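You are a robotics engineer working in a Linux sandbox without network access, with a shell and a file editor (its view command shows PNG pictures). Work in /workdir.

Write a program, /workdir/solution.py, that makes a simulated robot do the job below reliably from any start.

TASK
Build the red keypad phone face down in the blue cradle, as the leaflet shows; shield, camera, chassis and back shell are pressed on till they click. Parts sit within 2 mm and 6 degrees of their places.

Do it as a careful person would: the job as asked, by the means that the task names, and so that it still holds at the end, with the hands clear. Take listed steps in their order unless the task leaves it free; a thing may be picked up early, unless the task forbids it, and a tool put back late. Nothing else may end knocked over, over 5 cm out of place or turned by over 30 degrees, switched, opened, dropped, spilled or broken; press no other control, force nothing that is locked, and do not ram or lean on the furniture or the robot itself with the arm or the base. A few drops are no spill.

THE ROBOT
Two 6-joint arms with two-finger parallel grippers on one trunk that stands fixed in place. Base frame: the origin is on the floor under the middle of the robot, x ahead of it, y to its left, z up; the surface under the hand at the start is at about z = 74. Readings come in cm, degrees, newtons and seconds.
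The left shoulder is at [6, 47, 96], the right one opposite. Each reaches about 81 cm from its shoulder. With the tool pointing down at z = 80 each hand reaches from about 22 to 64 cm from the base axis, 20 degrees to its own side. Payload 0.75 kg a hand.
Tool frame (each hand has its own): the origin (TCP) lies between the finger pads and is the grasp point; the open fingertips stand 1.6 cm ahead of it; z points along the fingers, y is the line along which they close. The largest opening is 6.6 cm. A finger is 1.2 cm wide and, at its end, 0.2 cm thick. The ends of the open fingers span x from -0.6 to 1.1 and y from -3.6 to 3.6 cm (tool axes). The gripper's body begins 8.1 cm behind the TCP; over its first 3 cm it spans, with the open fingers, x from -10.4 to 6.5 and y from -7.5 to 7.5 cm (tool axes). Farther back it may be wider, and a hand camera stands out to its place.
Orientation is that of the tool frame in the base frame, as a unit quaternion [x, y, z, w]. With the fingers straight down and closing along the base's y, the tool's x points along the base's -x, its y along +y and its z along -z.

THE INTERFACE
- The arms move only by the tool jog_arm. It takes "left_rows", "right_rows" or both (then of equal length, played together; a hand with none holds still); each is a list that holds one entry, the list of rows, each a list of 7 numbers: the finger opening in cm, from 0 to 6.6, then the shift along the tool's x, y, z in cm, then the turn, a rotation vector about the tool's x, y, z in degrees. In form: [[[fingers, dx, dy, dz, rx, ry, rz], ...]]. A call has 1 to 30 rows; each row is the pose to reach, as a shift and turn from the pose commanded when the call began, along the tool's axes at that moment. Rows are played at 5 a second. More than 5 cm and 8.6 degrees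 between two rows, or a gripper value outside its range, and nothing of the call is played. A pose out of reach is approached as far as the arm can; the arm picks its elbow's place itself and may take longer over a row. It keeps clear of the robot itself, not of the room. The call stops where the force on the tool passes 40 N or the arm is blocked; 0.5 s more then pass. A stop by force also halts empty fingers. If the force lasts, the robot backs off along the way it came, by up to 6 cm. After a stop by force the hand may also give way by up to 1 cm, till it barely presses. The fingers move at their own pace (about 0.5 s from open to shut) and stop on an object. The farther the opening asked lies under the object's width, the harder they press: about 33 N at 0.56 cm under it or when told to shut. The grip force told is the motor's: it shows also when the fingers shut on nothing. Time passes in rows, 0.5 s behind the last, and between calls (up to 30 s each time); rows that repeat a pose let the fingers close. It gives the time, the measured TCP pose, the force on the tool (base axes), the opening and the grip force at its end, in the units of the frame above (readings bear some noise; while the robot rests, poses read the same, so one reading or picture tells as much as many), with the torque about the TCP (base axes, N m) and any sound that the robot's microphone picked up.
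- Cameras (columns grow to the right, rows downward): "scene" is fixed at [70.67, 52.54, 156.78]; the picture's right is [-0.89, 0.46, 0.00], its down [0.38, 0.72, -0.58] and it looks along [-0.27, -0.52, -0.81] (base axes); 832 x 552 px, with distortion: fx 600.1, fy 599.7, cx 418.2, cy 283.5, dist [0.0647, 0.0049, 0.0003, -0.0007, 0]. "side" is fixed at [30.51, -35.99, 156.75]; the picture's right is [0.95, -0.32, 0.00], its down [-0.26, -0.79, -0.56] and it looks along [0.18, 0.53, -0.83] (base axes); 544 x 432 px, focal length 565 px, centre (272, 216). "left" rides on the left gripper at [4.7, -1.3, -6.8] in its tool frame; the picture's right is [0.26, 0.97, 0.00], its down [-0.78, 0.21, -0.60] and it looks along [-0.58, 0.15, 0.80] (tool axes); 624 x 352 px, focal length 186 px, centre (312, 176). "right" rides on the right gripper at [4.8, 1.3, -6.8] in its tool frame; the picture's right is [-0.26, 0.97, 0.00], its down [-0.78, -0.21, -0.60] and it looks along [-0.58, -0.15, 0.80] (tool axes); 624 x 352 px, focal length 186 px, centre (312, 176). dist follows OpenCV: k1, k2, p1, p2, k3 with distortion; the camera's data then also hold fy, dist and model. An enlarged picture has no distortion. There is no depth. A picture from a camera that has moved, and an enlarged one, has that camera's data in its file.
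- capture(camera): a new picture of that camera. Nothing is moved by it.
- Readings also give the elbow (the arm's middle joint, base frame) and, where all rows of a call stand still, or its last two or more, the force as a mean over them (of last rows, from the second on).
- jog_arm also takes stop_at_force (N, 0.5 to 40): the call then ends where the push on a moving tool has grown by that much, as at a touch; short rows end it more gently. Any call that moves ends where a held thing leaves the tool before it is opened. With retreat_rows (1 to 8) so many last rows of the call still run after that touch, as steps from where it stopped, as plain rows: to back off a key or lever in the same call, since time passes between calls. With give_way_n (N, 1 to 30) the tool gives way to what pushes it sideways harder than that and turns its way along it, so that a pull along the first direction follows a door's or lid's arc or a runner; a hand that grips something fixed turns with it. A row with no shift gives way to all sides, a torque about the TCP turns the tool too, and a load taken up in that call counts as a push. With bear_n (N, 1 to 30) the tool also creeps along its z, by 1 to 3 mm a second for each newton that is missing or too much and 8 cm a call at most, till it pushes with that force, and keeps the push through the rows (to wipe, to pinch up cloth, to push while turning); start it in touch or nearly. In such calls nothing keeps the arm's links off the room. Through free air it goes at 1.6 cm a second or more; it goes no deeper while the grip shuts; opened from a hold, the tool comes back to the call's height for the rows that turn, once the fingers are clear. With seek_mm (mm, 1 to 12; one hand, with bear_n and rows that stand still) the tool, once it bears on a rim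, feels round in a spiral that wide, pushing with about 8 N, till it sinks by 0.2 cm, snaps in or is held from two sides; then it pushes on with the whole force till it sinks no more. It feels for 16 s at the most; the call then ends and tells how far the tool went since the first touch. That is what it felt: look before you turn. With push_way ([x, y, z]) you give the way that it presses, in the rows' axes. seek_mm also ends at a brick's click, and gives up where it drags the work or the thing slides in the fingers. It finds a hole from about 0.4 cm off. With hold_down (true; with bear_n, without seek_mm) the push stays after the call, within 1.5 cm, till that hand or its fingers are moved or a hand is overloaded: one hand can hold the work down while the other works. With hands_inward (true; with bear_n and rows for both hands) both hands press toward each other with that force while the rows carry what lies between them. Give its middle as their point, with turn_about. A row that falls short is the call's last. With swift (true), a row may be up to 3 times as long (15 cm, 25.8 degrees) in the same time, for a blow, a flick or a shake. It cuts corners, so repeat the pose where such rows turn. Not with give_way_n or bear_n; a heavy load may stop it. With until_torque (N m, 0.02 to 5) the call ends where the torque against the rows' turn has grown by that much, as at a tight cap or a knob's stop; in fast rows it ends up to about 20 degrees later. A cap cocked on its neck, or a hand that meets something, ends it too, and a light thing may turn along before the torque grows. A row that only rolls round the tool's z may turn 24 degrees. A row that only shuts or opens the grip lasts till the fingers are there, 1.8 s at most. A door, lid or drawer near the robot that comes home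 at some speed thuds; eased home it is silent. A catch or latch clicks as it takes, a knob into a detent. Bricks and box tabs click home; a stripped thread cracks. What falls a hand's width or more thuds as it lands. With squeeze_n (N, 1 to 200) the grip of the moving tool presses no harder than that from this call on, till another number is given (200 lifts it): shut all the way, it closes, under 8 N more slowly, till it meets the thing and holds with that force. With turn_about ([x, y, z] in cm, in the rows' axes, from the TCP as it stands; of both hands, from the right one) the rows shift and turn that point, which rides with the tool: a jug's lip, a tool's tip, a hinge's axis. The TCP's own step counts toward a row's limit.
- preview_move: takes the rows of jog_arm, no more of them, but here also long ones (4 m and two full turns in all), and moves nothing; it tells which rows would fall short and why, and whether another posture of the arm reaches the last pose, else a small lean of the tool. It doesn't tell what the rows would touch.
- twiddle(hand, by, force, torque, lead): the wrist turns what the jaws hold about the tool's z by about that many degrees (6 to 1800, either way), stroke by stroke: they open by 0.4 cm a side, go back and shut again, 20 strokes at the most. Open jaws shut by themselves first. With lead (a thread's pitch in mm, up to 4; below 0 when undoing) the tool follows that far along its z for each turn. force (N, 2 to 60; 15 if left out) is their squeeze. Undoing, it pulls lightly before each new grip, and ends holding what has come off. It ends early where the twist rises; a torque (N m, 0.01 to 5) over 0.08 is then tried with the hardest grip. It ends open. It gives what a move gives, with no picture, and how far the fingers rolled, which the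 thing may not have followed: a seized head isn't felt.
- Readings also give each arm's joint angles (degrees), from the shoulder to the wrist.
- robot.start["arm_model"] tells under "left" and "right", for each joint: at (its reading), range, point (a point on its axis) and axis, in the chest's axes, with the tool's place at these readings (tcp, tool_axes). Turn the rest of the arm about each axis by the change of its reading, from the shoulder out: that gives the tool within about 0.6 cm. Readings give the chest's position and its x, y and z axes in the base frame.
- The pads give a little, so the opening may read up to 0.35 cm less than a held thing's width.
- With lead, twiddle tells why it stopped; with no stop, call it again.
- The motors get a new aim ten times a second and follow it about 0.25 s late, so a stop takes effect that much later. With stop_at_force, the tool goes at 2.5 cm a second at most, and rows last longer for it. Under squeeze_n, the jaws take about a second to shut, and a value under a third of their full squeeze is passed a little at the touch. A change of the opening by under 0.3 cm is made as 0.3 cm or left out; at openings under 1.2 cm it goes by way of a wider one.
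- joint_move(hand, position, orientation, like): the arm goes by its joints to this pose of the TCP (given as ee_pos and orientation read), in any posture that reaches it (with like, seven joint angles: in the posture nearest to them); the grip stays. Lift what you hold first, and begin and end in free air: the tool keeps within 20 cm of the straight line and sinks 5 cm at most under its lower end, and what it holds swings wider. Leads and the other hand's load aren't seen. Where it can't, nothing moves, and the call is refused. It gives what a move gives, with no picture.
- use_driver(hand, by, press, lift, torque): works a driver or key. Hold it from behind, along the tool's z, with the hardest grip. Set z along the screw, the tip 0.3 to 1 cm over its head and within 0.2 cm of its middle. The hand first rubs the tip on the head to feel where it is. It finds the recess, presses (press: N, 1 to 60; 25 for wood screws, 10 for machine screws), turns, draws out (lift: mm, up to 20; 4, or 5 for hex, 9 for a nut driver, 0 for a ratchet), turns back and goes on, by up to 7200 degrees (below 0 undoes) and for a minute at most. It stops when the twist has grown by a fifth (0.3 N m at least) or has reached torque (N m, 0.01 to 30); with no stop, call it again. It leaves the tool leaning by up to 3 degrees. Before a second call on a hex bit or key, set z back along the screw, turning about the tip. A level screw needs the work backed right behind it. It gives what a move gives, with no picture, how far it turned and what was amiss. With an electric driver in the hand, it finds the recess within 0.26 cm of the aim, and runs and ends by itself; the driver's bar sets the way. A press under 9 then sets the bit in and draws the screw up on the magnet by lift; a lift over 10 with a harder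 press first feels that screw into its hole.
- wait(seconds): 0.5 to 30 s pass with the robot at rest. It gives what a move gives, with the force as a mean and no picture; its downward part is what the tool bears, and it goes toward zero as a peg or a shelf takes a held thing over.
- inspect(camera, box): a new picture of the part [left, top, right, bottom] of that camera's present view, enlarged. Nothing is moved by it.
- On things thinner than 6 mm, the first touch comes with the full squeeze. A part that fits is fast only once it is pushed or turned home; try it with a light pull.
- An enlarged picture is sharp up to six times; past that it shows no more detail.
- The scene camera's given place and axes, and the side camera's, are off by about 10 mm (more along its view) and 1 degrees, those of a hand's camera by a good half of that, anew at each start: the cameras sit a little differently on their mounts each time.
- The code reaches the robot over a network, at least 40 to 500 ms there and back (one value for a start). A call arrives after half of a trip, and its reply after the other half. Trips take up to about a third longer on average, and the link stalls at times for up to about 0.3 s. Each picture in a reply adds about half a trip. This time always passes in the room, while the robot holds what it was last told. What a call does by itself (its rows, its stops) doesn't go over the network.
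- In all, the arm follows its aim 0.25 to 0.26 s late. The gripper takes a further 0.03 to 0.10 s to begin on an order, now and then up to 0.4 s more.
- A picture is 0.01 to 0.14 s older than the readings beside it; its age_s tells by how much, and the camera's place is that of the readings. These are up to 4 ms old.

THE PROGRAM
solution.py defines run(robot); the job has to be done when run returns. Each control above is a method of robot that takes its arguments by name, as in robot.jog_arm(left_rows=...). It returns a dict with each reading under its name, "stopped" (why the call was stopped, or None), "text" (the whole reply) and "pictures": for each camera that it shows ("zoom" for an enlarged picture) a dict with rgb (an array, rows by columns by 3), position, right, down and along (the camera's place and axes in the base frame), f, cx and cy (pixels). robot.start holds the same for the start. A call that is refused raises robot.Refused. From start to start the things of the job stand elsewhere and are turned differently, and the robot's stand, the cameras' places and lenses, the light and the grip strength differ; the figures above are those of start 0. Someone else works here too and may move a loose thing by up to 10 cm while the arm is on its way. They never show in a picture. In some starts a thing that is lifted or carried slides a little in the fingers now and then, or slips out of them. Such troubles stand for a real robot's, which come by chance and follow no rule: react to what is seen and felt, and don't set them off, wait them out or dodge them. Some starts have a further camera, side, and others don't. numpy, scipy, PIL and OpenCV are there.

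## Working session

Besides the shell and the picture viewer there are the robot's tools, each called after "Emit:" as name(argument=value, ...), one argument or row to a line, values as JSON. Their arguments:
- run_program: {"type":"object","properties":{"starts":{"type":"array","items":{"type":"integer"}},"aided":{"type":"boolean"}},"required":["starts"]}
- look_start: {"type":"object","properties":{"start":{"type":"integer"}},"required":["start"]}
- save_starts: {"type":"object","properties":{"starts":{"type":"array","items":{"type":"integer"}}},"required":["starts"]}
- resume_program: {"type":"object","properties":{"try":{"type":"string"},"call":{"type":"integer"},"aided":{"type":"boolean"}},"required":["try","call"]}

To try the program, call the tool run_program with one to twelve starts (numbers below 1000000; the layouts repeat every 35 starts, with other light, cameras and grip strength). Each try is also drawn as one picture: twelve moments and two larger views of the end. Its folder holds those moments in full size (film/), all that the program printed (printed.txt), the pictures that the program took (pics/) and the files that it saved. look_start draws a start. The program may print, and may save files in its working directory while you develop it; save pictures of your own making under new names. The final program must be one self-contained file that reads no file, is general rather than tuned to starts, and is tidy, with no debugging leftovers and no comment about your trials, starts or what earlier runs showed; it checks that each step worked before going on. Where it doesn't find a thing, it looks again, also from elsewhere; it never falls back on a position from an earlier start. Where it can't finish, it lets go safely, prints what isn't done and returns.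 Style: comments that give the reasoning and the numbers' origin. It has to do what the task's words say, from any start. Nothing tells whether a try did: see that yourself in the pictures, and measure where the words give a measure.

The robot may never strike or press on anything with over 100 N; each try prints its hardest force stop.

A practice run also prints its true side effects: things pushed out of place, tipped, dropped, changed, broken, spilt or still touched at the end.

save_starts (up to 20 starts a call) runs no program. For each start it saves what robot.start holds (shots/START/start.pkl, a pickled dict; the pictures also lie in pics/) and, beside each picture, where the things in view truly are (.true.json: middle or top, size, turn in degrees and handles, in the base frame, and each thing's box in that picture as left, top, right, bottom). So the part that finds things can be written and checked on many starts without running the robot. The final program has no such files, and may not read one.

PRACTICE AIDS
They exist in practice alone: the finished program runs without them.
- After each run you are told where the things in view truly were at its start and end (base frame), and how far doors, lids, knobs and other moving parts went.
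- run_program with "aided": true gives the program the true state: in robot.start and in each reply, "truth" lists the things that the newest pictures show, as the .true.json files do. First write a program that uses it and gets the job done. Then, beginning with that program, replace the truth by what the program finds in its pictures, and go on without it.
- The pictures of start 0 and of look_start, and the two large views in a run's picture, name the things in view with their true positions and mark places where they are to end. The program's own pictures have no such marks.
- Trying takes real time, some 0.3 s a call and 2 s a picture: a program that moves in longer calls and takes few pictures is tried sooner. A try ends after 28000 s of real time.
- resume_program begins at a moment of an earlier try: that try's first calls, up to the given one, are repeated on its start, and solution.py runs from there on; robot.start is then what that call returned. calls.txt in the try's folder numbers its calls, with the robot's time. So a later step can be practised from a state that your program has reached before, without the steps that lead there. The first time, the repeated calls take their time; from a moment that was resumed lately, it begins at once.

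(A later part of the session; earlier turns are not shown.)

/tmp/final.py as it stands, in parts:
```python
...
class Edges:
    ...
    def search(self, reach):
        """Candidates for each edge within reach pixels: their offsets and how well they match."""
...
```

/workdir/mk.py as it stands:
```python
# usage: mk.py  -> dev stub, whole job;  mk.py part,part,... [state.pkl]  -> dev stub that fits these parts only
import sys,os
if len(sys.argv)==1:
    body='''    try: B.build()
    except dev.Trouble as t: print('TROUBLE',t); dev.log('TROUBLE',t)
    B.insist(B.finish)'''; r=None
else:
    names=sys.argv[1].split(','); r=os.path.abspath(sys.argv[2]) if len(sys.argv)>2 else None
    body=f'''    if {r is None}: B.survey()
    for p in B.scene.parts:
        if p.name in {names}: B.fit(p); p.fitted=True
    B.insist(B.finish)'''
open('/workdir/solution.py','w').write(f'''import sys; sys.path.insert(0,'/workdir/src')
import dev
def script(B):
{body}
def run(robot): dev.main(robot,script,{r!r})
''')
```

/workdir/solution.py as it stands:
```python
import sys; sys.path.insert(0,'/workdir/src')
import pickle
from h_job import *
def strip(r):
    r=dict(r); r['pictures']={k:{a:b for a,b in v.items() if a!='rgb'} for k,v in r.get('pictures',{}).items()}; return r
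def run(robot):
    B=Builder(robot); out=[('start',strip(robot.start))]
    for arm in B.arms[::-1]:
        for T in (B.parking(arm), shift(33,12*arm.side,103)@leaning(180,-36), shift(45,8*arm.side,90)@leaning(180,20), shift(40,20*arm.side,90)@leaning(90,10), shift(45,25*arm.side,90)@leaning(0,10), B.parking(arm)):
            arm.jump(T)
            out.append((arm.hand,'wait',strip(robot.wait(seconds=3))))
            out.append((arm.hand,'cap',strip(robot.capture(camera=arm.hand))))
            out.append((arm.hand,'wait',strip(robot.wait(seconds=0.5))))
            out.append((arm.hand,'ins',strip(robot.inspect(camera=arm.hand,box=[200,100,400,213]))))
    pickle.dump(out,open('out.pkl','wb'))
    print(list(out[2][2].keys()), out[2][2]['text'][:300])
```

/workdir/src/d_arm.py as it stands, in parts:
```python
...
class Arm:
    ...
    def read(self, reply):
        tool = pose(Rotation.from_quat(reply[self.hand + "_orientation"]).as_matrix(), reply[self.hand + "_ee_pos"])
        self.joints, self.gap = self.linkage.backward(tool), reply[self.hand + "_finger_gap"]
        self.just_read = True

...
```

```bash
cd /workdir; cat src/g_plan.py
```

```text
from f_scene import *

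# ---------------------------------------------------------------- planning
# Each choice gets a cost: about 1 for a mild drawback, infinite where it can't be done.

DOWN = spin(1, 180)  # the tool pointing down and closing along y
SPARE = 0.36  # the least opening beyond a part's width: the gripper makes no change under 0.3 cm
TIP_CORNERS = np.array([[-0.19, 0, 1.6], [0.82, 0, 1.6]])
TURN = 40  # the cost of each quarter turn that a part lacks to be upright, as each takes one more handling


def above(T, height):
    return shift(0, 0, height) @ T


def leaning(way, pitch):
    """The tool with its closing line level, turned to a heading and with its tips swung that way."""
    return spin(2, way) @ spin(1, -np.asarray(pitch)) @ DOWN


def grip_width(part, grasps):
    return np.ptp(grasps[..., :3, 1] @ (part.hull if part.small else part.body.corners).T, axis=-1)


def is_square(part, grasps):
    """Whether the fingers close on two opposite sides of the part."""
    line = np.abs(grasps[..., :3, 1])
    return (line[..., 2] < 0.12) & ((line[..., :2].min(-1) < 0.12) | (part.period == 0))


def grasps_for(part, at, rough=False):
    """Tool poses in the part's frame that pinch it as it lies at a pose, and how poor each hold is. A proper hold is
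    square to two of its sides. A rough one closes in any level direction, to get the part out of a corner."""
    pad = lattice(np.arange(-0.4, 1, 0.06), [0], np.arange(0.03, 0.6, 0.06))
    pad = pad[(pad[:, 0] > -0.19 - 0.36 * pad[:, 2]) & (pad[:, 0] < 0.82 + 0.2 * pad[:, 2])] * [1, 1, -1] + [0, 0, 1.6]
    ways = spin(2, np.arange(0, 360, 90 if part.period and not rough else 20))
    grasps, costs = [np.zeros((0, 4, 4))], [np.zeros(0)]
    for way in pose(at[:3, :3].T) @ ways if rough else ways:
        corners, up = carry(inverse(way), part.hull if rough else part.body.corners), (at @ way)[2, :3]
        if np.ptp(corners[:, 1]) > OPEN - 0.8 or abs(up[1]) > 0.65:
            continue
        # The flat stretch of the side that a finger meets, and its outline as seen along the closing line, with up up.
        side = corners if rough else corners[corners[:, 1] > corners[:, 1].max() - 0.05]
        level = spin(1, np.degrees(np.arctan2(up[0], up[2])))
        outline = carry(inverse(level), side)
        low, high = outline.min(0), outline.max(0)
        half = max((high[0] - low[0]) / 2 - 0.3, 0.15)
        deepest = high[2] - carry(inverse(level), corners)[:, 2].min()
        bites = [bite for bite in (0.17, 0.22, 0.28, 0.35, 0.45, 0.6, 0.8, 1.1) if bite < deepest + 0.05]
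        pitch, bite, along = lattice(np.arange(-44, 53, 4), bites, np.linspace(-half, half, 2 * int(half / 0.9) + 3)).T
        tools = leaning(0, pitch)
        tools[:, 2, 3] = high[2] - bite - carry(tools, TIP_CORNERS)[..., 2].min(1)
        pads = carry(tools, pad)
        low_enough = pads[..., 2] < high[2]
        tools[:, 0, 3] = (low[0] + high[0]) / 2 + along - np.sum(pads[..., 0] * low_enough, 1) / low_enough.sum(1)
        middle = (corners.min(0) + corners.max(0)) / 2
        tools = shift(0, middle[1], 0) @ level @ tools
        pads = carry(tools, pad)[..., ::2]
        touch = np.all((pads > side.min(0)[::2]) & (pads < side.max(0)[::2]), -1)
        area = touch.sum(1) * 0.06 ** 2
        lever = np.sum((pads[..., 0] - middle[0]) * touch, 1) / np.maximum(touch.sum(1), 1)
        aside = touch @ (pad[:, 0] - TIP[0]) / np.maximum(touch.sum(1), 1)
        cost = 1.5 * np.log(0.2 / np.clip(area, 1e-3, 0.2)) + (lever / min(4, part.size[0] / 1.5)) ** 2
        cost += np.minimum((aside / 0.17) ** 2, 3 + np.abs(aside) / 0.17) + (up[1] / 0.3) ** 2
        grasps.append((way @ tools)[area > 0.03])
        costs.append(cost[area > 0.03])
    return np.concatenate(grasps), np.concatenate(costs)


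def some_of(costs, count):
    """Indices of a varied choice among the possible ones, cheap ones more often."""
    order = np.argsort(costs + 1.5 * DICE.gumbel(size=len(costs)))[:count]
    return order[np.isfinite(costs[order])]


class Planner:
    """Weighs the ways to handle one part among the things that lie around it."""

    def __init__(self, scene, part):
        self.scene, self.part = scene, part
        things = scene.things(part)
        self.tight, self.roomy, self.wide = (Relief(things, margin) for margin in (0.05, 0.25, 1.2))
        self.bare, self.graze, self.sequels = Relief([scene.bench]), -0.03, {}

    def posture(self, arm, tools, least=1.2):
        """Cost of the arm's posture and of the camera's slant; the gripper's body must be clear.
        With the arm nearly straight, fine moves scatter three times as much in height as with a bent one."""
        room = np.minimum(arm.room(tools), arm.room(above(tools, 3)))
        slant = angle(tools[..., :3, :3] @ (TIP - arm.mount[:3, 3]), -UP)
        costs = (np.maximum(10 - room, 0) / 6) ** 2 + 0.7 * np.maximum(5.5 - room, 0) ** 2
        costs += (slant / 50) ** 2 + ((180 - tilt(tools)) / 60) ** 2
        costs = np.where((room > least) & (tilt(tools) > 126), costs, np.inf)
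        able = np.isfinite(costs)
        if able.any():
            clear = -self.wide.depth(tools[able], BODY_POINTS)
            costs[able] += np.where(clear > 0.3, (np.maximum(1.8 - clear, 0) / 1.2) ** 2, np.inf)
        return costs

    def overlap(self, relief, tools, widths, spare=SPARE):
        """How much too low the fingers are for closing or opening at these poses."""
        depths, widths = np.zeros(len(tools)), np.round(widths, 1)
        for width in np.unique(widths):
            depths[widths == width] = relief.depth(tools[widths == width], finger_points(width, width + spare))
        return depths

    def spare(self, relief, tool, width, spares, clear):
        """The first of some openings beyond a width with which the fingers stay so many cm clear of a relief."""
        return next((spare for spare in spares if self.overlap(relief, tool[None], [width], spare) < -clear), SPARE)

    def handling(self, arm, places, grasps, fall, least=1.2):
        """Cost of picking the part up at poses or, where it may be let fall by so many cm, of putting it down there."""
        tools = places @ grasps
        costs = self.posture(arm, tools, least)
        able = np.isfinite(costs)
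        tools, widths = tools[able], np.broadcast_to(grip_width(self.part, grasps), able.shape)[able]
        low = self.overlap(self.tight, tools, widths)
        if fall:
            costs[able] += np.where(low < fall, (np.maximum(low + 0.03, 0) / (0.36 * fall)) ** 2, np.inf)
        else:
            cramped = self.overlap(self.roomy, tools, widths) > 0
            costs[able] += np.where(low < self.graze, cramped + (np.clip(low + 0.1, 0, 0.3) / 0.08) ** 2, np.inf)
        return costs

    def seating(self, arm, grasps, least=1.2):
        """For each grasp: the cost of setting the part in its place, and the best way to offer it.
        The fingers may stop on a pocket's wall, as long as the part has reached the wall's sloping rim by then."""
        offers, costs = self.part.offers()
        costs = costs[:, None] + self.handling(arm, self.part.goal() @ offers[:, None], grasps, 0.25, least)
        return np.where(is_square(self.part, grasps), costs.min(0), np.inf), offers[costs.argmin(0)]

    def spots(self, count):
        """Free places on the mats and the empty stands where the part would lie flat and firmly."""
        part, tries = self.part, 1500
        places = shift(DICE.uniform(-9, 11, tries), DICE.uniform(7, 26, tries) * DICE.choice(SIDES, tries), 0)
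        places = places @ spin(2, DICE.uniform(-180, 180, tries))
        batches = [self.bare.rest(part, some, 0.03) for some in np.split(places, 10)]
        places, margin, _ = map(np.concatenate, zip(*batches))
        places = places[(margin > 0.2 * part.size[:2].min()) & (np.abs(places[:, 2, 3] - (MAT + STAND) / 2) < 0.36)]
        if part.small:
            # A small part may topple as it is let go, so the ground must be level all round.
            ground = self.bare.at(carry(places, np.c_[circle(0, 0, 1.2 + part.size[0]), np.zeros(20)]))
            places = places[np.ptp(ground, axis=1) < 0.01]
        return places[(self.wide if part.small else self.roomy).depth(places, part.hull * 1.05) < 0.03][:count]

    def turnings(self, grasps):
        """For each of some leans of the hand and each grasp: how the part would be held over level ground,
        the quarter turns that it would still lack to be upright once let go, and the cost."""
        part, pitches = self.part, np.arange(-44, 53, 2)[:, None]
        attitudes = leaning(0, pitches) @ pose(np.swapaxes(grasps[:, :3, :3], 1, 2))
        up, slope = attitudes[..., 2, :3], tilt(attitudes)
        # It stays on its side while its middle is over that side; 7 degrees are kept in hand for the jolt.
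        across = np.ptp(unit(up * [1, 1, 0] + [1e-6, 0, 0]) @ part.hull.T, axis=-1)
        reach = np.degrees(np.arctan(np.ptp(part.solids[0].corners[:, 2]) / across))
        lacking = sum(0.5 + 0.5 * np.tanh((slope + 7 - limit) / 6) for limit in (90 - reach, 90 + reach))
        askew = np.abs(slope - 90 * np.round(lacking))
        tips = np.einsum("pgi,gki->pgk", up, carry(grasps, TIP_CORNERS)).min(-1)
        fall = np.maximum((up @ part.hull.T).min(-1) - tips, 0)
        costs = TURN * lacking + (askew * max(1.5, part.size[0]) / 30) ** 2 + (fall / 0.3) ** 2
        return attitudes, np.round(lacking), costs + ((pitches - 4) / 37) ** 6

    def grounded(self, attitudes):
        """The part in these attitudes, with its middle over the origin and its lowest point on the ground."""
        middles, lowest = carry(attitudes, self.part.middle), carry(attitudes, self.part.hull)[..., 2].min(-1)
        return shift(-middles[..., 0], -middles[..., 1], -lowest) @ attitudes

    def onward(self, arms, places):
        """The least cost of the next handling, if the part rests at these poses with one and the same face up."""
        face = tuple(np.round(places[0, 2, :3], 1) + 0)
        if face not in self.sequels:
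            grasps, holds = grasps_for(self.part, places[0])
            if face[2] < 0.9 and len(grasps):
                holds = holds + self.turnings(grasps)[2].min(0)
            self.sequels[face] = []
            for arm in arms:
                few = some_of(holds, 6000 // len(self.part.offers()[0]))
                costs = holds[few] + (self.seating(arm, grasps[few])[0] if face[2] > 0.9 else 0)
                chosen = some_of(costs, 60)
                self.sequels[face].append((arm, grasps[few][chosen], costs[chosen]))
        costs = [np.min(costs + self.handling(arm, places[:, None], grasps, 0), 1, initial=np.inf)
                 for arm, grasps, costs in self.sequels[face]]
        return np.minimum(np.min(costs, 0), TURN * (1.75 - face[2]))

    def detour(self, arms, choices):
        """The best way to lay the part down for a fresh hold, for a part that is askew or out of one arm's reach.
        choices holds (arm, grasps, costs); the answer is (cost, arm, grasp, place)."""
        options = [(arm, grasps, costs, *self.turnings(grasps)) for arm, grasps, costs in choices]
        best = (np.inf, None, None, None)
        for attempt in range(6):
            spots = self.spots(80)
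            for arm, grasps, costs, attitudes, lacking, turning in options * (len(spots) > 0):
                # Later rounds also try cheaper turns, which may be the only ones that the arm can make.
                few = some_of((costs + turning).ravel() / 3 ** (attempt // 2), 70)
                lean, hold = np.unravel_index(few, turning.shape)
                held = attitudes[lean, hold]
                places = spots[:, None] @ self.grounded(spin(2, -heading(held)) @ held)
                totals = costs[hold] + turning[lean, hold] + self.handling(arm, places, grasps[hold], 0.7)
                chosen, totals = totals.argmin(1), totals.min(1)
                places, turns = places[np.arange(len(spots)), chosen], lacking[lean, hold][chosen, None]
                # The face that will come to lie on top, and the pose once the part has tipped there.
                faces = np.where(turns == 1, unit(places[:, 2, :3] * [1, 1, 0]), (1 - turns) * UP)
                normals = np.einsum("nij,nj->ni", places[:, :3, :3], faces)
                tipped = pose(turn(unit(np.cross(normals, UP)) * angle(normals, UP)[:, None]) @ places[:, :3, :3])
                rests = pose(place=spots[:, :3, 3]) @ self.grounded(tipped)
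                hopeful = totals < min(best[0], totals.min() + 12)
                for face in np.unique(np.round(faces[hopeful], 1), axis=0):
                    alike = np.flatnonzero(hopeful & (length(faces - face) < 0.1))
                    sums = totals[alike] + self.onward(arms, rests[alike])
                    if sums.min() < best[0]:
                        k = alike[sums.argmin()]
                        best = (sums.min(), arm, grasps[hold[chosen[k]]], places[k])
            if attempt and best[0] < min((costs + turning).min() for _, _, costs, _, _, turning in options) + 20:
                break
        return best

    def first_hold(self, arms, tried, bearable):
        """The arm and the grasp with which to pick the part up. tried holds those of earlier attempts;
        a direct way to the part's place is taken if its cost is bearable. For a part that lies hemmed in,
        rough holds are weighed as well, and at last those where a finger grazes something."""
        part, offers, easiest = self.part, [], np.inf
        for rough, self.graze in ((False, -0.03), (True, -0.03), (False, 0.3), (True, 0.3)):
            grasps, holds = grasps_for(part, part.pose, rough)
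            choices = []
            for arm in arms:
                costs = holds + 10 * rough + self.handling(arm, part.pose, grasps, 0)
                for off in [difference(grasps, grasp) for user, grasp in tried if user is arm]:
                    costs += 4 * np.exp(-length(off[:, :3]) - length(off[:, 3:]) / 20)
                able = some_of(costs, 3000)
                if len(able):
                    choices.append((arm, grasps[able], costs[able]))
                    easiest = min(easiest, costs.min())
                if len(able) and not rough:
                    few = some_of(costs, 6000 // len(part.offers()[0]))
                    totals = costs[few] + self.seating(arm, grasps[few])[0]
                    offers.append((totals.min(), arm, grasps[few][totals.argmin()]))
            if choices and not any(offer[0] < bearable for offer in offers):
                offers.append(self.detour(arms, choices)[:3])
            offers = [offer for offer in offers if np.isfinite(offer[0])]
            if offers and easiest < 14:
                break
        if not offers:
            raise Trouble(f"no hand can take hold of the {part.name} where it lies")
        return min(offers, key=lambda offer: offer[0])[1:]

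    def push(self, arms, point):
        """The arm and the tool pose for pressing on a point with the lowest edge of the shut fingertips."""
        way, pitch = lattice(np.arange(0, 360, 10), np.arange(-40, 41, 4)).T
        edges = TIP_CORNERS.mean(0) + np.clip(pitch / 8, -1, 1)[:, None] * np.diff(TIP_CORNERS, axis=0) / 2
        tools = pose(place=point) @ leaning(way, pitch) @ pose(place=-edges)
        cramped = self.roomy.depth(tools, finger_points(0)) > -0.1
        costs = np.array([self.posture(arm, tools) + (pitch / 20) ** 2 + 5 * cramped for arm in arms])
        which, best = np.unravel_index(costs.argmin(), costs.shape)
        if not np.isfinite(costs[which, best]):
            raise Trouble(f"no hand can press on the {self.part.name}")
        return arms[which], tools[best], edges[best]

    def viewpoint(self, arm, point, distance, whim):
        """A tool pose from which a point shows clear of the fingers, nearly from above; and its cost."""
        aim = carry(arm.mount, distance * unit([0, -0.35, 1]))
        way, pitch = lattice(np.arange(0, 360, 15), np.arange(-40, 41, 10)).T
        tools = pose(place=point) @ leaning(way, pitch) @ pose(place=-aim)
        slant = angle(tools[:, :3, :3] @ (aim - arm.mount[:3, 3]), -UP)
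        clear = self.wide.depth(tools, np.vstack([BODY_POINTS, finger_points(OPEN)[::5]])) < -3
        effort = length(arm.joints_for(tools) - arm.joints) / 100
        costs = ((slant - 18) / 15) ** 2 + effort + whim * DICE.random(len(tools))
        costs = np.where(clear & (arm.room(tools) > 5), costs, np.inf)
        return costs.min(), tools[costs.argmin()]
```

```bash
cd /workdir; python3 build.py /tmp/final.py; python3 mk.py housing,display,keypad
```

```text
twice: []
undefined: set()
2170 lines; too long: []
```

Emit:
run_program(
  starts=[48],
)

```text
start 48: the program ran to its end; ended at 262 s after 244 calls; force stops 0; side effects: none; picture: runs/043_start48/film.png
truly, at the start (base frame, cm): front housing middle [58.0, 12.0, 75.6], turned -90.0 degrees; display module middle [45.5, 28.8, 75.3], turned -90.0 degrees; rubber keypad middle [45.5, 12.0, 75.4], turned -90.0 degrees; earpiece capsule middle [51.6, 27.7, 74.6], turned -88.0 degrees; blue microphone middle [44.8, -15.0, 74.6], turned -96.0 degrees; green main board middle [58.0, -8.0, 75.3], turned -90.0 degrees; brass buzzer motor middle [45.5, -8.3, 74.6], turned -65.0 degrees; round loudspeaker middle [54.9, 26.7, 74.7], turned -85.0 degrees; white torch lamp middle [44.2, 21.8, 74.7], turned -100.0 degrees; yellow battery middle [45.5, -22.2, 75.4], turned -90.0 degrees; processor shield middle [48.9, -15.1, 74.6], turned -101.0 degrees; camera module middle [58.3, -25.1, 74.9], turned -83.0 degrees; grey chassis middle [58.0, 21.0, 75.7], turned -90.0 degrees; red back shell middle [58.0, -17.0, 75.5], turned -90.0 degrees; stage clip middle [45.3, -36.0, 75.8], turned -90.0 degrees
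truly, at the end (base frame, cm): front housing middle [51.5, 2.0, 75.9], turned -90.0 degrees; display module middle [53.5, 1.4, 75.9], turned -91.0 degrees; rubber keypad middle [48.7, 2.0, 75.7], turned -90.0 degrees; earpiece capsule middle [51.6, 27.7, 74.6], turned -88.0 degrees; blue microphone middle [44.8, -15.0, 74.6], turned -96.0 degrees; green main board middle [58.0, -8.0, 75.3], turned -90.0 degrees; brass buzzer motor middle [45.5, -8.3, 74.6], turned -65.0 degrees; round loudspeaker middle [54.9, 26.7, 74.7], turned -85.0 degrees; white torch lamp middle [44.2, 21.8, 74.7], turned -100.0 degrees; yellow battery middle [45.5, -22.2, 75.4], turned -90.0 degrees; processor shield middle [48.9, -15.1, 74.6], turned -101.0 degrees; camera module middle [58.3, -25.1, 74.9], turned -83.0 degrees; grey chassis middle [58.0, 21.0, 75.7], turned -90.0 degrees; red back shell middle [58.0, -17.0, 75.5], turned -90.0 degrees; stage clip middle [45.3, -41.5, 75.8], turned -90.0 degrees; stage clip middle [45.3, -36.0, 75.8], turned -90.0 degrees
survey: ok
calls 244 t 262 real 361 cpu 46 stops [] fitted 3
```

```bash
cd /workdir; cat lg.sh; grep -n "=====" runs/043_start48/log.txt; sed -n '/===== display/,$p' runs/043_start48/log.txt | grep -v "straight miss" | cut -c1-190 | head -150
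```

```text
#!/bin/bash
# lg.sh RUN [from-part] [width] [to-part] : short log
f=$(ls -d /workdir/runs/$1)/log.txt
sed -n "/===== ${2:-housing}/,/===== ${4:-zzz}/p" $f | grep -a -v -E "edge want|straight miss|fit#|grip [0-9]|resting|bear tip|settle|stops so far|land \[" | sed -E 's/ +/ /g; s/camlow(True|False) //' | cut -c1-${3:-150}
162:[93 110] ===== housing
222:[150 169] ===== display
275:[201 216] ===== keypad
[150 169] ===== display
[150 169]  PICK display (-6.04 26.84 1.11 h-0.2 t0.1) left lean32 camlowFalse room5.4 tip [-1.81  0.    0.39] z0.14 w4.00
[153 173]    fit#108 l agr0.79 inn [-0.08  0.08 -0.1  -0.06  0.27  0.06] displ0.83
[156 176]    fit#109 l agr0.79 inn [0.03 0.01 0.   0.04 0.13 0.04] displ0.84
[157 177]   edge want [-0.16  0.16 -0.8 ] miss [ 0.07 -0.13  0.07] F [-3.3, 2.8, 1.6]
[158 179]   edge want [-0.07  0.13 -0.47] miss [ 0.15 -0.18  0.09] F [0.5, -0.6, 2.1]
[159 180]   edge want [-0.15  0.18 -0.29] miss [-0.03 -0.01  0.12] F [-2.9, 1.4, 1.8]
[160 181]   edge want [ 0.03  0.01 -0.12] miss [-0.03 -0.    0.1 ] F [-2.0, 1.4, 1.2]
[161 182]   edge want [ 0.03  0.   -0.1 ] miss [-0.01 -0.01  0.12] F [-1.3, 1.6, 0.9]
[162 182]   edge want [ 0.01  0.01 -0.12] miss [-0.06  0.02  0.08] F [-1.6, 1.3, 0.1]
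[163 183]   edge want [ 0.06 -0.02 -0.08] miss [-0.04 -0.01  0.09] F [-2.2, 1.7, 0.9]
[164 184]    edge want [ 0.    0.   -0.04] miss [ 0.02 -0.    0.06] F [-0.7, 0.9, 0.8]
[165 186]   grip 0.0 gap 3.93 force 12.3 moved [ 0.05 -0.01  0.03]
[168 188]    fit#110 l agr0.76 inn [-0.04  0.01  0.03  0.04  0.06 -0.01] displ0.84 grip [ 0.02 -0.03  0.    0.82  0.31 -0.54]
[168 188]  picked True True gap 3.93 vs plan [ 0.02  0.03  0.15 -0.32  1.03 -0.83]
[168 188]  PUT display (2.00 -0.03 1.59 h0.1 t0.5) True room8.6
[171 193]    fit#111 l agr0.69 inn [ 0.04 -0.05 -0.   -0.17  0.11 -0.12] housi0.76 displ0.81 grip [ 0.01 -0.   -0.02 -0.08 -0.21 -0.04]
[171 193]   aim [-0.03 -0.09  3.05 -0.19  0.21  0.06] raised -0.0
[174 195]    fit#112 l agr0.67 inn [ 0.   -0.04 -0.01  0.03  0.1   0.01] housi0.70 displ0.81 grip [ 0.   -0.   -0.01 -0.12 -0.13 -0.01]
[174 195]   aim [-0.16  0.06  0.98  0.09  0.77  0.18] raised 0.0
[175 196]   edge want [ 0.16 -0.05 -0.1 ] miss [-0.11  0.07  0.06] F [0.9, -1.3, 0.9]
[176 197]   edge want [ 0.11 -0.07 -0.31] miss [-0.01 -0.04 -0.14] F [-4.7, 7.2, 1.0]
[178 197]    fit#113 l agr0.66 inn [-0.    0.02  0.01  0.08  0.03  0.04] housi0.70 displ0.81 grip [ 0.   -0.   -0.01 -0.04 -0.08 -0.  ]
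[178 197]   aim [-0.04  0.01  0.51  0.19  0.9   0.12] raised 0.0
[179 199]   edge want [ 0.03 -0.   -0.06] miss [-0.02 -0.    0.04] F [-0.7, -0.7, 0.3]
[180 199]   edge want [ 0.02  0.   -0.19] miss [-0.01  0.01  0.19] F [0.2, -0.8, 1.5]
[181 200]   edge want [ 0.01 -0.01 -0.19] miss [ 0.01 -0.    0.18] F [0.2, 0.6, 1.6]
[182 201]   edge want [-0.01  0.   -0.18] miss [0.02 0.03 0.1 ] F [-0.9, 1.4, 1.6]
[183 202]   edge want [-0.02 -0.03 -0.1 ] miss [-0.03  0.06  0.03] F [1.4, -1.5, 1.3]
[184 202]   edge want [ 0.03 -0.06 -0.03] miss [-0.03  0.06 -0.  ] F [-1.5, 1.0, 1.5]
[185 203]   edge want [ 0.03 -0.06  0.  ] miss [-0.03  0.08 -0.01] F [-1.1, 0.6, 1.5]
[186 204]   edge want [ 0.03 -0.08  0.01] miss [-0.03  0.07 -0.02] F [-4.2, 4.1, 0.2]
[187 205]   edge want [ 0.03 -0.07  0.02] miss [-0.03  0.07 -0.02] F [-1.6, 0.1, 0.1]
[188 206]   edge want [ 0.03 -0.07  0.02] miss [-0.02  0.08 -0.05] F [-3.0, 4.4, 1.3]
[189 207]   edge want [ 0.02 -0.08  0.05] miss [-0.01  0.05 -0.01] F [-3.4, 4.0, 1.3]
[190 208]   edge want [ 0.01 -0.05 -0.19] miss [-0.02  0.04  0.19] F [-3.8, 4.7, 1.1]
[191 209]   edge want [ 0.02 -0.04 -0.31] miss [-0.01 -0.02  0.12] F [0.5, 0.1, 1.4]
[192 210]   edge want [ 0.01  0.02 -0.12] miss [-0.01 -0.01  0.07] F [-2.8, 2.4, 1.6]
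[192 210]   land [-0.01 -0.01  0.05]
[194 210]    fit#114 l agr0.68 inn [ 0.01 -0.01  0.01 -0.04 -0.01 -0.02] housi0.71 displ0.82 grip [ 0.  0. -0. -0.  0. -0.]
[194 210]   aim [ 0.   -0.02  0.05  0.17  0.72  0.06] raised 0.0
[195 211]    edge want [ 0.    0.   -0.04] miss [0.01 0.01 0.03] F [0.4, -1.6, 3.0]
[196 212]   grip 4.87 gap 4.94 force 0.9 moved [ 0.01  0.01 -0.02]
[198 215]    edge want [ 0.    0.   -0.04] miss [-0.02 -0.01  0.11] F [3.7, -4.1, -2.0]
[199 216]   grip 6.57 gap 6.53 force 0.1 moved [-0.02 -0.02  0.1 ]
[201 216]    fit#115 l agr0.73 inn [ 0.02  0.03  0.02 -0.03 -0.05  0.01] housi0.69 displ0.84
[201 216]     fit#116 l agr0.73 inn [-0.01  0.01  0.   -0.01 -0.02 -0.01] housi0.69 displ0.83
[201 216]    settle display was [-0.01 -0.02  0.06  1.56  0.48  0.06] 0.84 now 0.83
[201 216]  put done True True (2.01 0.01 1.59 h0.1 t0.3) off [-0.01 -0.03  0.    0.2   0.18  0.12]
[201 216] ===== keypad
[201 216]  PICK keypad (-6.03 10.01 1.10 h0.2 t0.1) left lean16 camlowFalse room26.8 tip [-0.38  0.    0.42] z0.28 w4.40
[204 219]    fit#117 l agr0.75 inn [ 0.01 -0.01  0.07 -0.14 -0.02 -0.08] keypa0.85
[207 221]    fit#118 l agr0.75 inn [-0.   -0.03 -0.03  0.1   0.22  0.02] keypa0.85
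[208 223]   edge want [-0.06  0.14 -0.71] miss [ 0.08 -0.04  0.06] F [0.4, -1.1, 1.5]
[209 225]   edge want [-0.08  0.04 -0.46] miss [-0.    0.04 -0.01] F [-4.2, 4.1, 0.5]
[210 226]   edge want [ 0.   -0.04 -0.19] miss [-0.02  0.07  0.11] F [-1.6, 0.6, 1.7]
[211 226]   edge want [ 0.02 -0.07 -0.11] miss [-0.02  0.05  0.1 ] F [-0.1, -0.3, 2.3]
[212 227]   edge want [ 0.02 -0.05 -0.1 ] miss [-0.04  0.07 -0.01] F [-1.6, 1.6, 1.0]
[213 228]   edge want [ 0.04 -0.07  0.01] miss [0.   0.03 0.01] F [-2.8, 3.5, 1.3]
[214 230]    edge want [ 0.    0.   -0.04] miss [ 0.04 -0.    0.04] F [-1.6, 1.0, 1.0]
[215 231]   grip 0.0 gap 4.32 force 11.9 moved [ 0.04 -0.01 -0.01]
[218 233]    fit#119 l agr0.65 inn [ 0.01  0.03  0.03 -0.08 -0.21 -0.01] keypa0.84 grip [ 0.04  0.02  0.   -0.3   0.08  0.07]
[218 233]  picked True True gap 4.32 vs plan [ 0.01 -0.   -0.01  0.42  0.15  0.19]
[218 233]  PUT keypad (-2.90 0.04 1.42 h0.0 t0.3) True room4.9
[221 236]    fit#120 l agr0.72 inn [-0.01  0.01 -0.02 -0.02  0.12  0.05] housi0.75 keypa0.82 grip [ 0.01 -0.01 -0.01  0.26  0.12  0.1 ]
[221 236]   aim [-0.07 -0.04  3.04  0.49 -0.17  0.04] raised 0.13
[224 238]    fit#121 l agr0.71 inn [-0.02 -0.04  0.01  0.01 -0.   -0.02] housi0.68 displ0.80 keypa0.83 grip [ 0.    0.   -0.01  0.04  0.07  0.01]
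[224 238]   aim [ 0.07  0.16  1.22  0.04 -0.14  0.21] raised 0.13
[225 240]   edge want [-0.06 -0.15 -0.19] miss [-0.03  0.03 -0.06] F [-6.0, 7.3, 0.2]
[226 240]   edge want [ 0.03 -0.03 -0.19] miss [-0.04  0.02  0.15] F [-0.9, 1.2, 0.4]
[228 240]    fit#122 l agr0.71 inn [ 0.    0.01  0.01 -0.01  0.03 -0.02] housi0.67 displ0.78 keypa0.83 grip [ 0.   -0.   -0.    0.02  0.03  0.01]
[228 240]   aim [-0.03  0.02  0.94  0.39  0.07  0.31] raised 0.12
[229 242]   edge want [ 0.03 -0.02 -0.36] miss [-0.03  0.01 -0.14] F [-1.2, 2.0, 2.7]
[230 243]   edge want [ 0.03 -0.01 -0.01] miss [-0.02 -0.   -0.  ] F [-4.7, 4.8, -0.1]
[231 244]   edge want [ 0.02  0.   -0.2 ] miss [0.02 0.05 0.19] F [-1.0, 1.6, 0.1]
[232 245]   edge want [-0.02 -0.05 -0.31] miss [ 0.05 -0.01  0.08] F [1.6, -2.1, 0.9]
[233 246]   edge want [-0.05  0.01 -0.08] miss [0.04 0.01 0.03] F [1.2, -1.4, 0.6]
[233 246]   land [0.04 0.01 0.01]
[235 246]    fit#123 l agr0.69 inn [ 0.01 -0.01 -0.    0.02  0.11  0.01] housi0.61 displ0.76 keypa0.84 grip [ 0.    0.   -0.   -0.02  0.   -0.  ]
[235 246]   aim [0.03 0.01 0.12 0.24 0.08 0.26] raised 0.13
[236 248]    edge want [ 0.    0.   -0.04] miss [0.07 0.2  0.04] F [-5.0, 6.2, 2.2]
[237 249]   grip 4.78 gap 4.84 force 0.4 moved [0.07 0.18 0.01]
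[239 252]    edge want [ 0.    0.   -0.04] miss [ 0.06 -0.1   0.33] F [6.2, -7.4, -1.6]
[240 253]   grip 6.6 gap 6.6 force 0.0 moved [ 0.07 -0.1   0.29]
[242 253]    fit#124 l agr0.67 inn [-0.01  0.02  0.03 -0.05 -0.08 -0.02] housi0.58 displ0.38 keypa0.84
[242 253]     fit#125 l agr0.67 inn [ 0.    0.   -0.   -0.01  0.01 -0.01] housi0.57 displ0.38 keypa0.84
[242 253]    settle keypad was [ 0.02  0.05  0.03  0.56 -0.2  -0.01] 0.84 now 0.84
[242 253]  put done True True (-2.84 0.05 1.44 h-0.2 t0.3) off [ 0.02  0.04 -0.    0.21 -0.04 -0.  ]
```

```bash
cd /workdir; cat src/sheet.py | head -20; python3 src/sheet.py 043_start48 122 123 124; grep -n "def keypad" -A12 src/b_models.py; grep -n "def display" -A10 src/b_models.py;  grep -n "def housing" -A22 src/b_models.py
```

```text
import sys,cv2; sys.path.insert(0,'/workdir/src')
from plot import grid
import glob,numpy as np
d=glob.glob(f'/workdir/runs/{sys.argv[1]}')[0]; half=[a for a in sys.argv[2:] if a in('z','w')]
ims=[cv2.imread(f'{d}/look/{int(n):03}.jpg') for n in sys.argv[2:] if n not in('z','w')]
if half: ims=[cv2.putText(i[:,-624:].copy() if half[0]=='z' else i[:,:624].copy(),n,(4,40),0,.55,(0,255,255)) for i,n in zip(ims,[a for a in sys.argv[2:] if a not in half])]
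grid(ims,2 if half else 1,'/workdir/v/a.png')
97:def keypad():
98-    top, dots = 0.56, {(2, 1): "scarlet", (2, -1): "leaf"}
99-    return [block(0, 0, 4.2, 4.4, 0.17, top, "white"), block(0, 0, 3.7, 3.9, 0, 0.15, "key", trust=0),
100-            *[spot(0.75 * i, 1.3 * j, 0.4, top, dots.get((i, j), "key"))
101-              for i in range(-2, 3) for j in (-1, 0, 1)]]
102-
103-
104-def earpiece():
105-    top = 0.4
106-    return [block(0, 0, 0.9, 1.8, 0, top, "black"), patch(0, 0, 0.62, 0.91, top, "steel"),
107-            *[patch(0, a * 0.68, 0.62, 0.18, top, "gold") for a in SIDES]]
108-
109-
91:def display():
92-    top = 0.41
93-    return [block(0, 0, 5.0, 4.0, 0, top, "steel"), patch(-1.85, 0, 1.3, 2.2, top, "orange"),
94-            patch(1.0, 0, 1.21, 2.61, top, "label", trust=0.3)]
95-
96-
97-def keypad():
98-    top, dots = 0.56, {(2, 1): "scarlet", (2, -1): "leaf"}
99-    return [block(0, 0, 4.2, 4.4, 0.17, top, "white"), block(0, 0, 3.7, 3.9, 0, 0.15, "key", trust=0),
100-            *[spot(0.75 * i, 1.3 * j, 0.4, top, dots.get((i, j), "key"))
101-              for i in range(-2, 3) for j in (-1, 0, 1)]]
74:def housing():
75-    floor = 0.13
76-    return [*frame(oblong(0, 0, 12.4, 5.4, 0.69), oblong(0, 0, 12.0, 5.0, 0.5), 0, 0.35, "red"),
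77-            *frame(oblong(0, 0, 12.0, 5.0), oblong(-2.9, 0, 3.8, 4.0), 0, floor, "red"),
78-            patch(2.0, 0, 4.47, 3.48, floor, "glass", trust=0.3),
79-            *fence(2.01, 0, 5.1, 4.1, floor, floor + 0.2, "red"),
80-            *fence(5.28, 0, 1.0, 1.9, floor, floor + 0.2, "red"),
81-            *fence(-5.57, 0, 0.8, 1.3, floor, floor + 0.2, "red"),
82-            *[patch(5.3, 0.2 * k, 0.4, 0.1, floor, "key") for k in range(-2, 3)],
83-            spot(-5.59, 0, 0.1, floor, "key"),
84-            *[solid for x, y in ((5.4, 1.92), (-5.4, 1.82)) for solid in (
85-                disc(x, y, 0.6, floor, 0.59, "red", trust=0.3),
86-                prism(circle(x, y, 0.34), 0.6, 1.0, "red", circle(x, y, 0.15), trust=0.1))],
87-            *[block(a * 4.85, b * 2.45, 0.6, 0.16, floor, 0.59, "red", trust=0.1) for a in SIDES for b in SIDES],
88-            *[block(a * 5.95, -1.3, 0.16, 0.5, floor, 0.6, "red", trust=0.1) for a in SIDES]]
89-
90-
91-def display():
92-    top = 0.41
93-    return [block(0, 0, 5.0, 4.0, 0, top, "steel"), patch(-1.85, 0, 1.3, 2.2, top, "orange"),
94-            patch(1.0, 0, 1.21, 2.61, top, "label", trust=0.3)]
95-
96-
```

View /workdir/v/a.png

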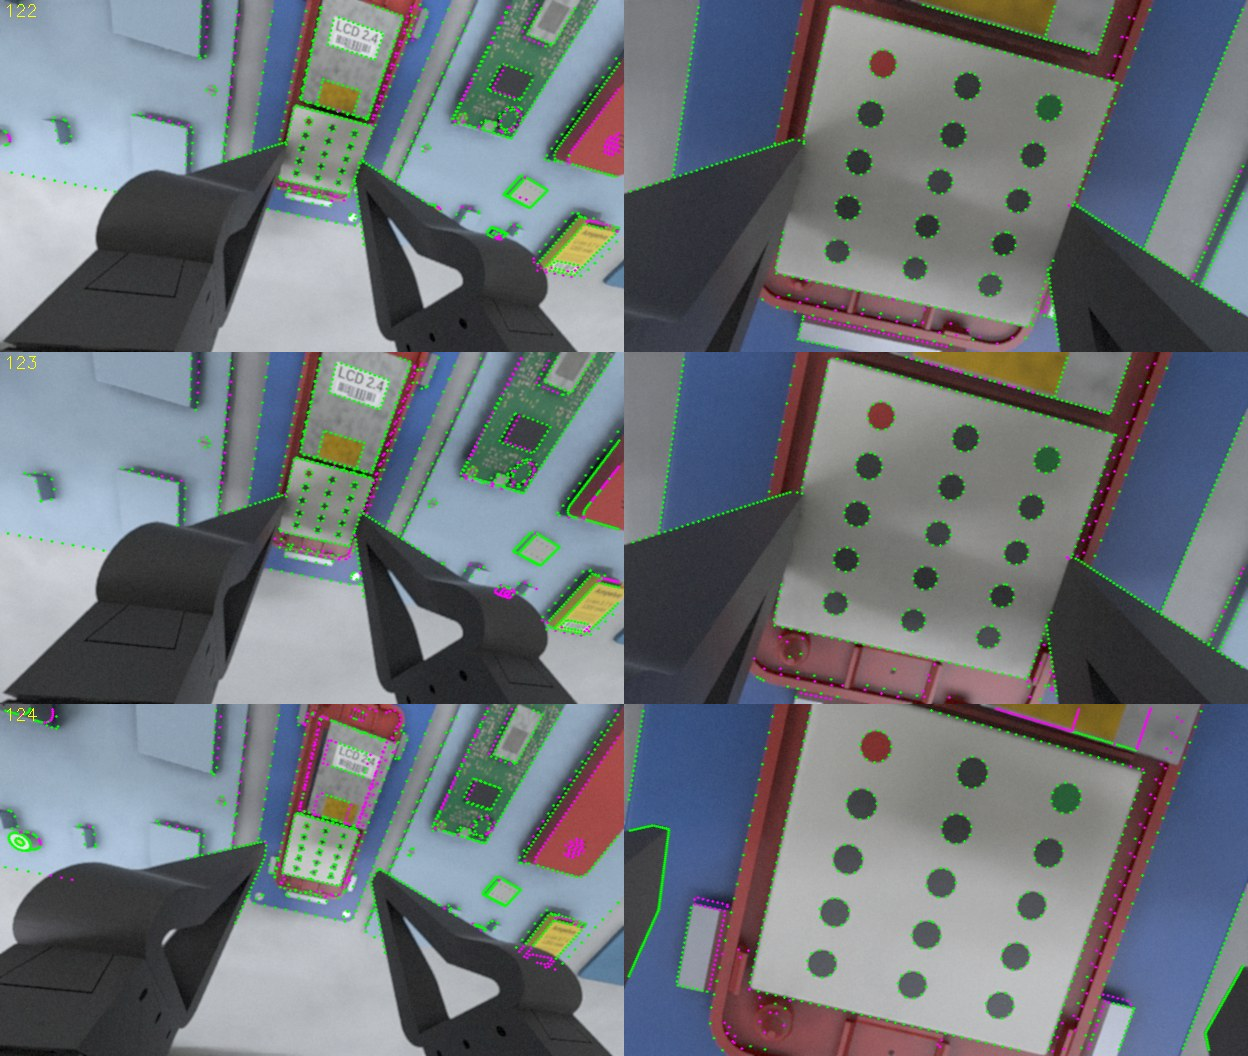

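```bash
cd /workdir; cat > /tmp/kp.py <<'EOF'
import glob,re,sys
part=sys.argv[2] if len(sys.argv)>2 else 'keypad'
for f in sorted(glob.glob(f'/workdir/runs/{sys.argv[1]}/log.txt')):
    L=open(f,errors='ignore').read().split('\n'); cur=None
    for i,l in enumerate(L):
        m=re.search(r'PICK (\w+) .*(lean\d+).* (z\S+) (w\S+)',l)
        if m: pk=m
        m=re.search(r'PUT (\w+) .* (True|False) room',l)
        if m: cur=m[1] if m[2]=='True' else None; i0=i
        if 'put done' in l and cur==part:
            seg=L[i0:i+1]; aims=[x for x in seg if ' aim ' in x]; g=[x for x in seg if re.search(r' grip \d',x)]
            k=seg.index(g[0]); fit=[x for x in seg[k:] if 'fit#' in x]
            sq=lambda s: re.sub(r'\s+',' ',s)
            a=re.search(r'aim \[(.*)\] raised (\S+)',aims[-1]); av=a[1].split()
            print(f.split('/')[3][1:].replace('_start','_'),pk[2],pk[3],'n',sum(' land ' in x for x in seg),'at',*av[:3],'r',a[2],'|',*[sq(re.sub(r'.*grip ','',x)).replace('force','F').replace('moved ','') for x in g[:-1]],'|',*(re.findall(r'(?:housi|displ|keypa)[\d.]+',fit[0]) if fit else []))
EOF
python3 /tmp/kp.py '04[13]*'; python3 /tmp/kp.py '03[67]*'
```

```text
41_100 lean32 z0.28 n 2 at 0.02 0.04 0.02 r 0.08 | 4.79 gap 4.65 F 0.0 [ 0.07 0.06 -0. ] | housi0.70 keypa0.85
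41_103 lean12 z0.28 n 8 at -0.14 0.07 0.18 r 0.06 | 5.21 gap 5.22 F 0.1 [0.05 0.02 0.11] | housi0.68 keypa0.85
41_103 lean16 z0.43 n 8 at -0.08 0.01 0.18 r 0.1 | 5.22 gap 5.22 F 0.1 [ 0.08 -0.02 -0.1 ] | housi0.67 displ0.77 keypa0.85
41_103 lean16 z0.41 n 1 at 0. 0.02 0.1 r 0.06 | 5.22 gap 5.22 F 0.0 [0.01 0. 0.09] | housi0.65 displ0.79 keypa0.83
41_108 lean28 z0.29 n 4 at 0.04 -0.01 0.21 r 0.06 | 5.23 gap 5.21 F 0.1 [0.04 0.03 0.01] | housi0.69 displ0.83 keypa0.86
41_44 lean0 z0.39 n 2 at -0.02 -0.05 0.27 r 0.1 | 5.21 gap 5.22 F 0.0 [ 0.01 0.07 -0.13] | housi0.63 keypa0.83
41_47 lean12 z0.29 n 8 at 0.07 0.05 0.23 r 0.28 | 4.79 gap 4.8 F 0.1 [-0.11 -0.15 -0.05] | housi0.66 keypa0.85
41_48 lean20 z0.28 n 8 at -0.12 -0.02 0.17 r 0.16 | 4.79 gap 4.86 F 1.1 [ 0.17 0.34 -0.13] | housi0.59 displ0.48 keypa0.84
41_48 lean28 z0.41 n 5 at -0.03 -0.01 0.06 r 0.11 | 4.79 gap 4.81 F 0.0 [-0.08 0.2 -0.03] | housi0.67 keypa0.86
41_52 lean16 z0.28 n 1 at -0. -0.02 0.18 r 0.23 | 4.91 gap 4.96 F 0.4 [-0.06 0.02 -0.05] | housi0.64 keypa0.83
41_61 lean4 z0.34 n 7 at -0.03 0.03 0.26 r 0.12 | 5.21 gap 5.22 F 0.0 [-0.03 -0.04 0.01] | housi0.64 displ0.78 keypa0.84
41_66 lean4 z0.34 n 4 at -0.05 0.03 0.03 r 0.22 | 4.78 gap 4.81 F 0.1 [ 0.16 0.09 -0.03] | housi0.60 displ0.81 keypa0.84
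41_90 lean24 z0.28 n 4 at 0.01 0.04 0.1 r 0.08 | 4.79 gap 4.82 F 0.1 [0.11 0.09 0.11] | housi0.68 keypa0.86
41_92 lean16 z0.28 n 3 at -0.03 0. 0.32 r 0.21 | 5.25 gap 5.21 F 0.0 [-0.04 -0.05 -0.09] | housi0.64 displ0.75 keypa0.84
41_97 lean0 z0.39 n 3 at 0. 0.03 0.21 r 0.22 | 4.78 gap 4.82 F 0.1 [ 0.04 -0.07 0.01] | housi0.66 displ0.78 keypa0.83
43_48 lean16 z0.28 n 1 at 0.03 0.01 0.12 r 0.13 | 4.78 gap 4.84 F 0.4 [0.07 0.18 0.01] | housi0.58 displ0.38 keypa0.84
36_38 lean28 z0.28 n 6 at 0.04 0.11 0.17 r 0.17 | 4.79 gap 4.77 F 0.0 [ 0.01 -0.25 -0.02] | housi0.68 keypa0.86
36_40 lean4 z0.39 n 4 at 0.01 0.04 0.22 r 0.2 | 4.78 gap 4.82 F 0.0 [-0. -0.01 -0. ] | housi0.65 displ0.75 keypa0.84
36_50 lean0 z0.39 n 2 at 0.02 -0.01 0.2 r 0.11 | 4.78 gap 4.81 F 0.2 [-0.01 -0.03 0.01] | housi0.69 displ0.83 keypa0.84
36_54 lean0 z0.39 n 1 at -0.01 0.02 -0.01 r 0.02 | 4.78 gap 4.82 F 0.0 [-0.03 -0.12 -0.02] | housi0.61 displ0.78 keypa0.84
36_55 lean40 z0.35 n 1 at -0.03 -0.02 0.05 r -0.0 | 5.21 gap 5.14 F 0.0 [ 0.18 0.33 -0.12] | housi0.69 displ0.56 keypa0.86
36_57 lean12 z0.34 n 2 at 0.04 -0.04 0.12 r 0.0 | 5.2 gap 5.22 F 0.0 [-0.05 0.02 0.05] | housi0.68 keypa0.85
36_59 lean0 z0.39 n 4 at -0. -0.03 0.26 r 0.15 | 5.23 gap 5.21 F 0.1 [-0.02 -0.02 -0.03] | housi0.67 displ0.82 keypa0.84
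36_62 lean0 z0.39 n 1 at -0.02 0.02 0.02 r 0.0 | 4.79 gap 4.83 F 0.2 [ 0.07 -0.09 -0.05] | housi0.64 displ0.78 keypa0.83
36_63 lean0 z0.39 n 6 at -0.03 -0.13 0.06 r 0.02 | 5.21 gap 5.24 F 0.1 [0.05 0.06 0.03] | housi0.65 displ0.77 keypa0.83
36_63 lean1 z0.39 n 1 at 0.05 -0.02 0.03 r 0.0 | 5.22 gap 5.24 F 0.0 [-0.05 0.08 -0.08] | housi0.69 displ0.83 keypa0.85
36_64 lean0 z0.39 n 1 at -0.04 0.02 0.02 r 0.1 | 4.8 gap 4.81 F 0.2 [0.11 0.05 0.06] | housi0.67 displ0.83 keypa0.85
36_65 lean28 z0.29 n 4 at -0.01 0.02 0.06 r 0.09 | 4.82 gap 4.81 F 0.1 [0.06 0.02 0.04] | housi0.70 keypa0.86
36_69 lean0 z0.39 n 3 at -0.03 0.05 0.16 r 0.0 | 5.21 gap 5.23 F 0.0 [ 0.06 -0.06 -0.02] | housi0.63 displ0.75 keypa0.83
37_42 lean16 z0.29 n 3 at -0.01 0.01 0.39 r 0.19 | 5.24 gap 5.21 F 0.1 [ 0.1 -0.01 0.05] | housi0.65 displ0.80 keypa0.84
37_73 lean28 z0.28 n 1 at -0.03 0.02 0.07 r 0.14 | 4.81 gap 4.79 F 0.1 [-0.15 -0.15 0.02] | housi0.69 keypa0.86
```

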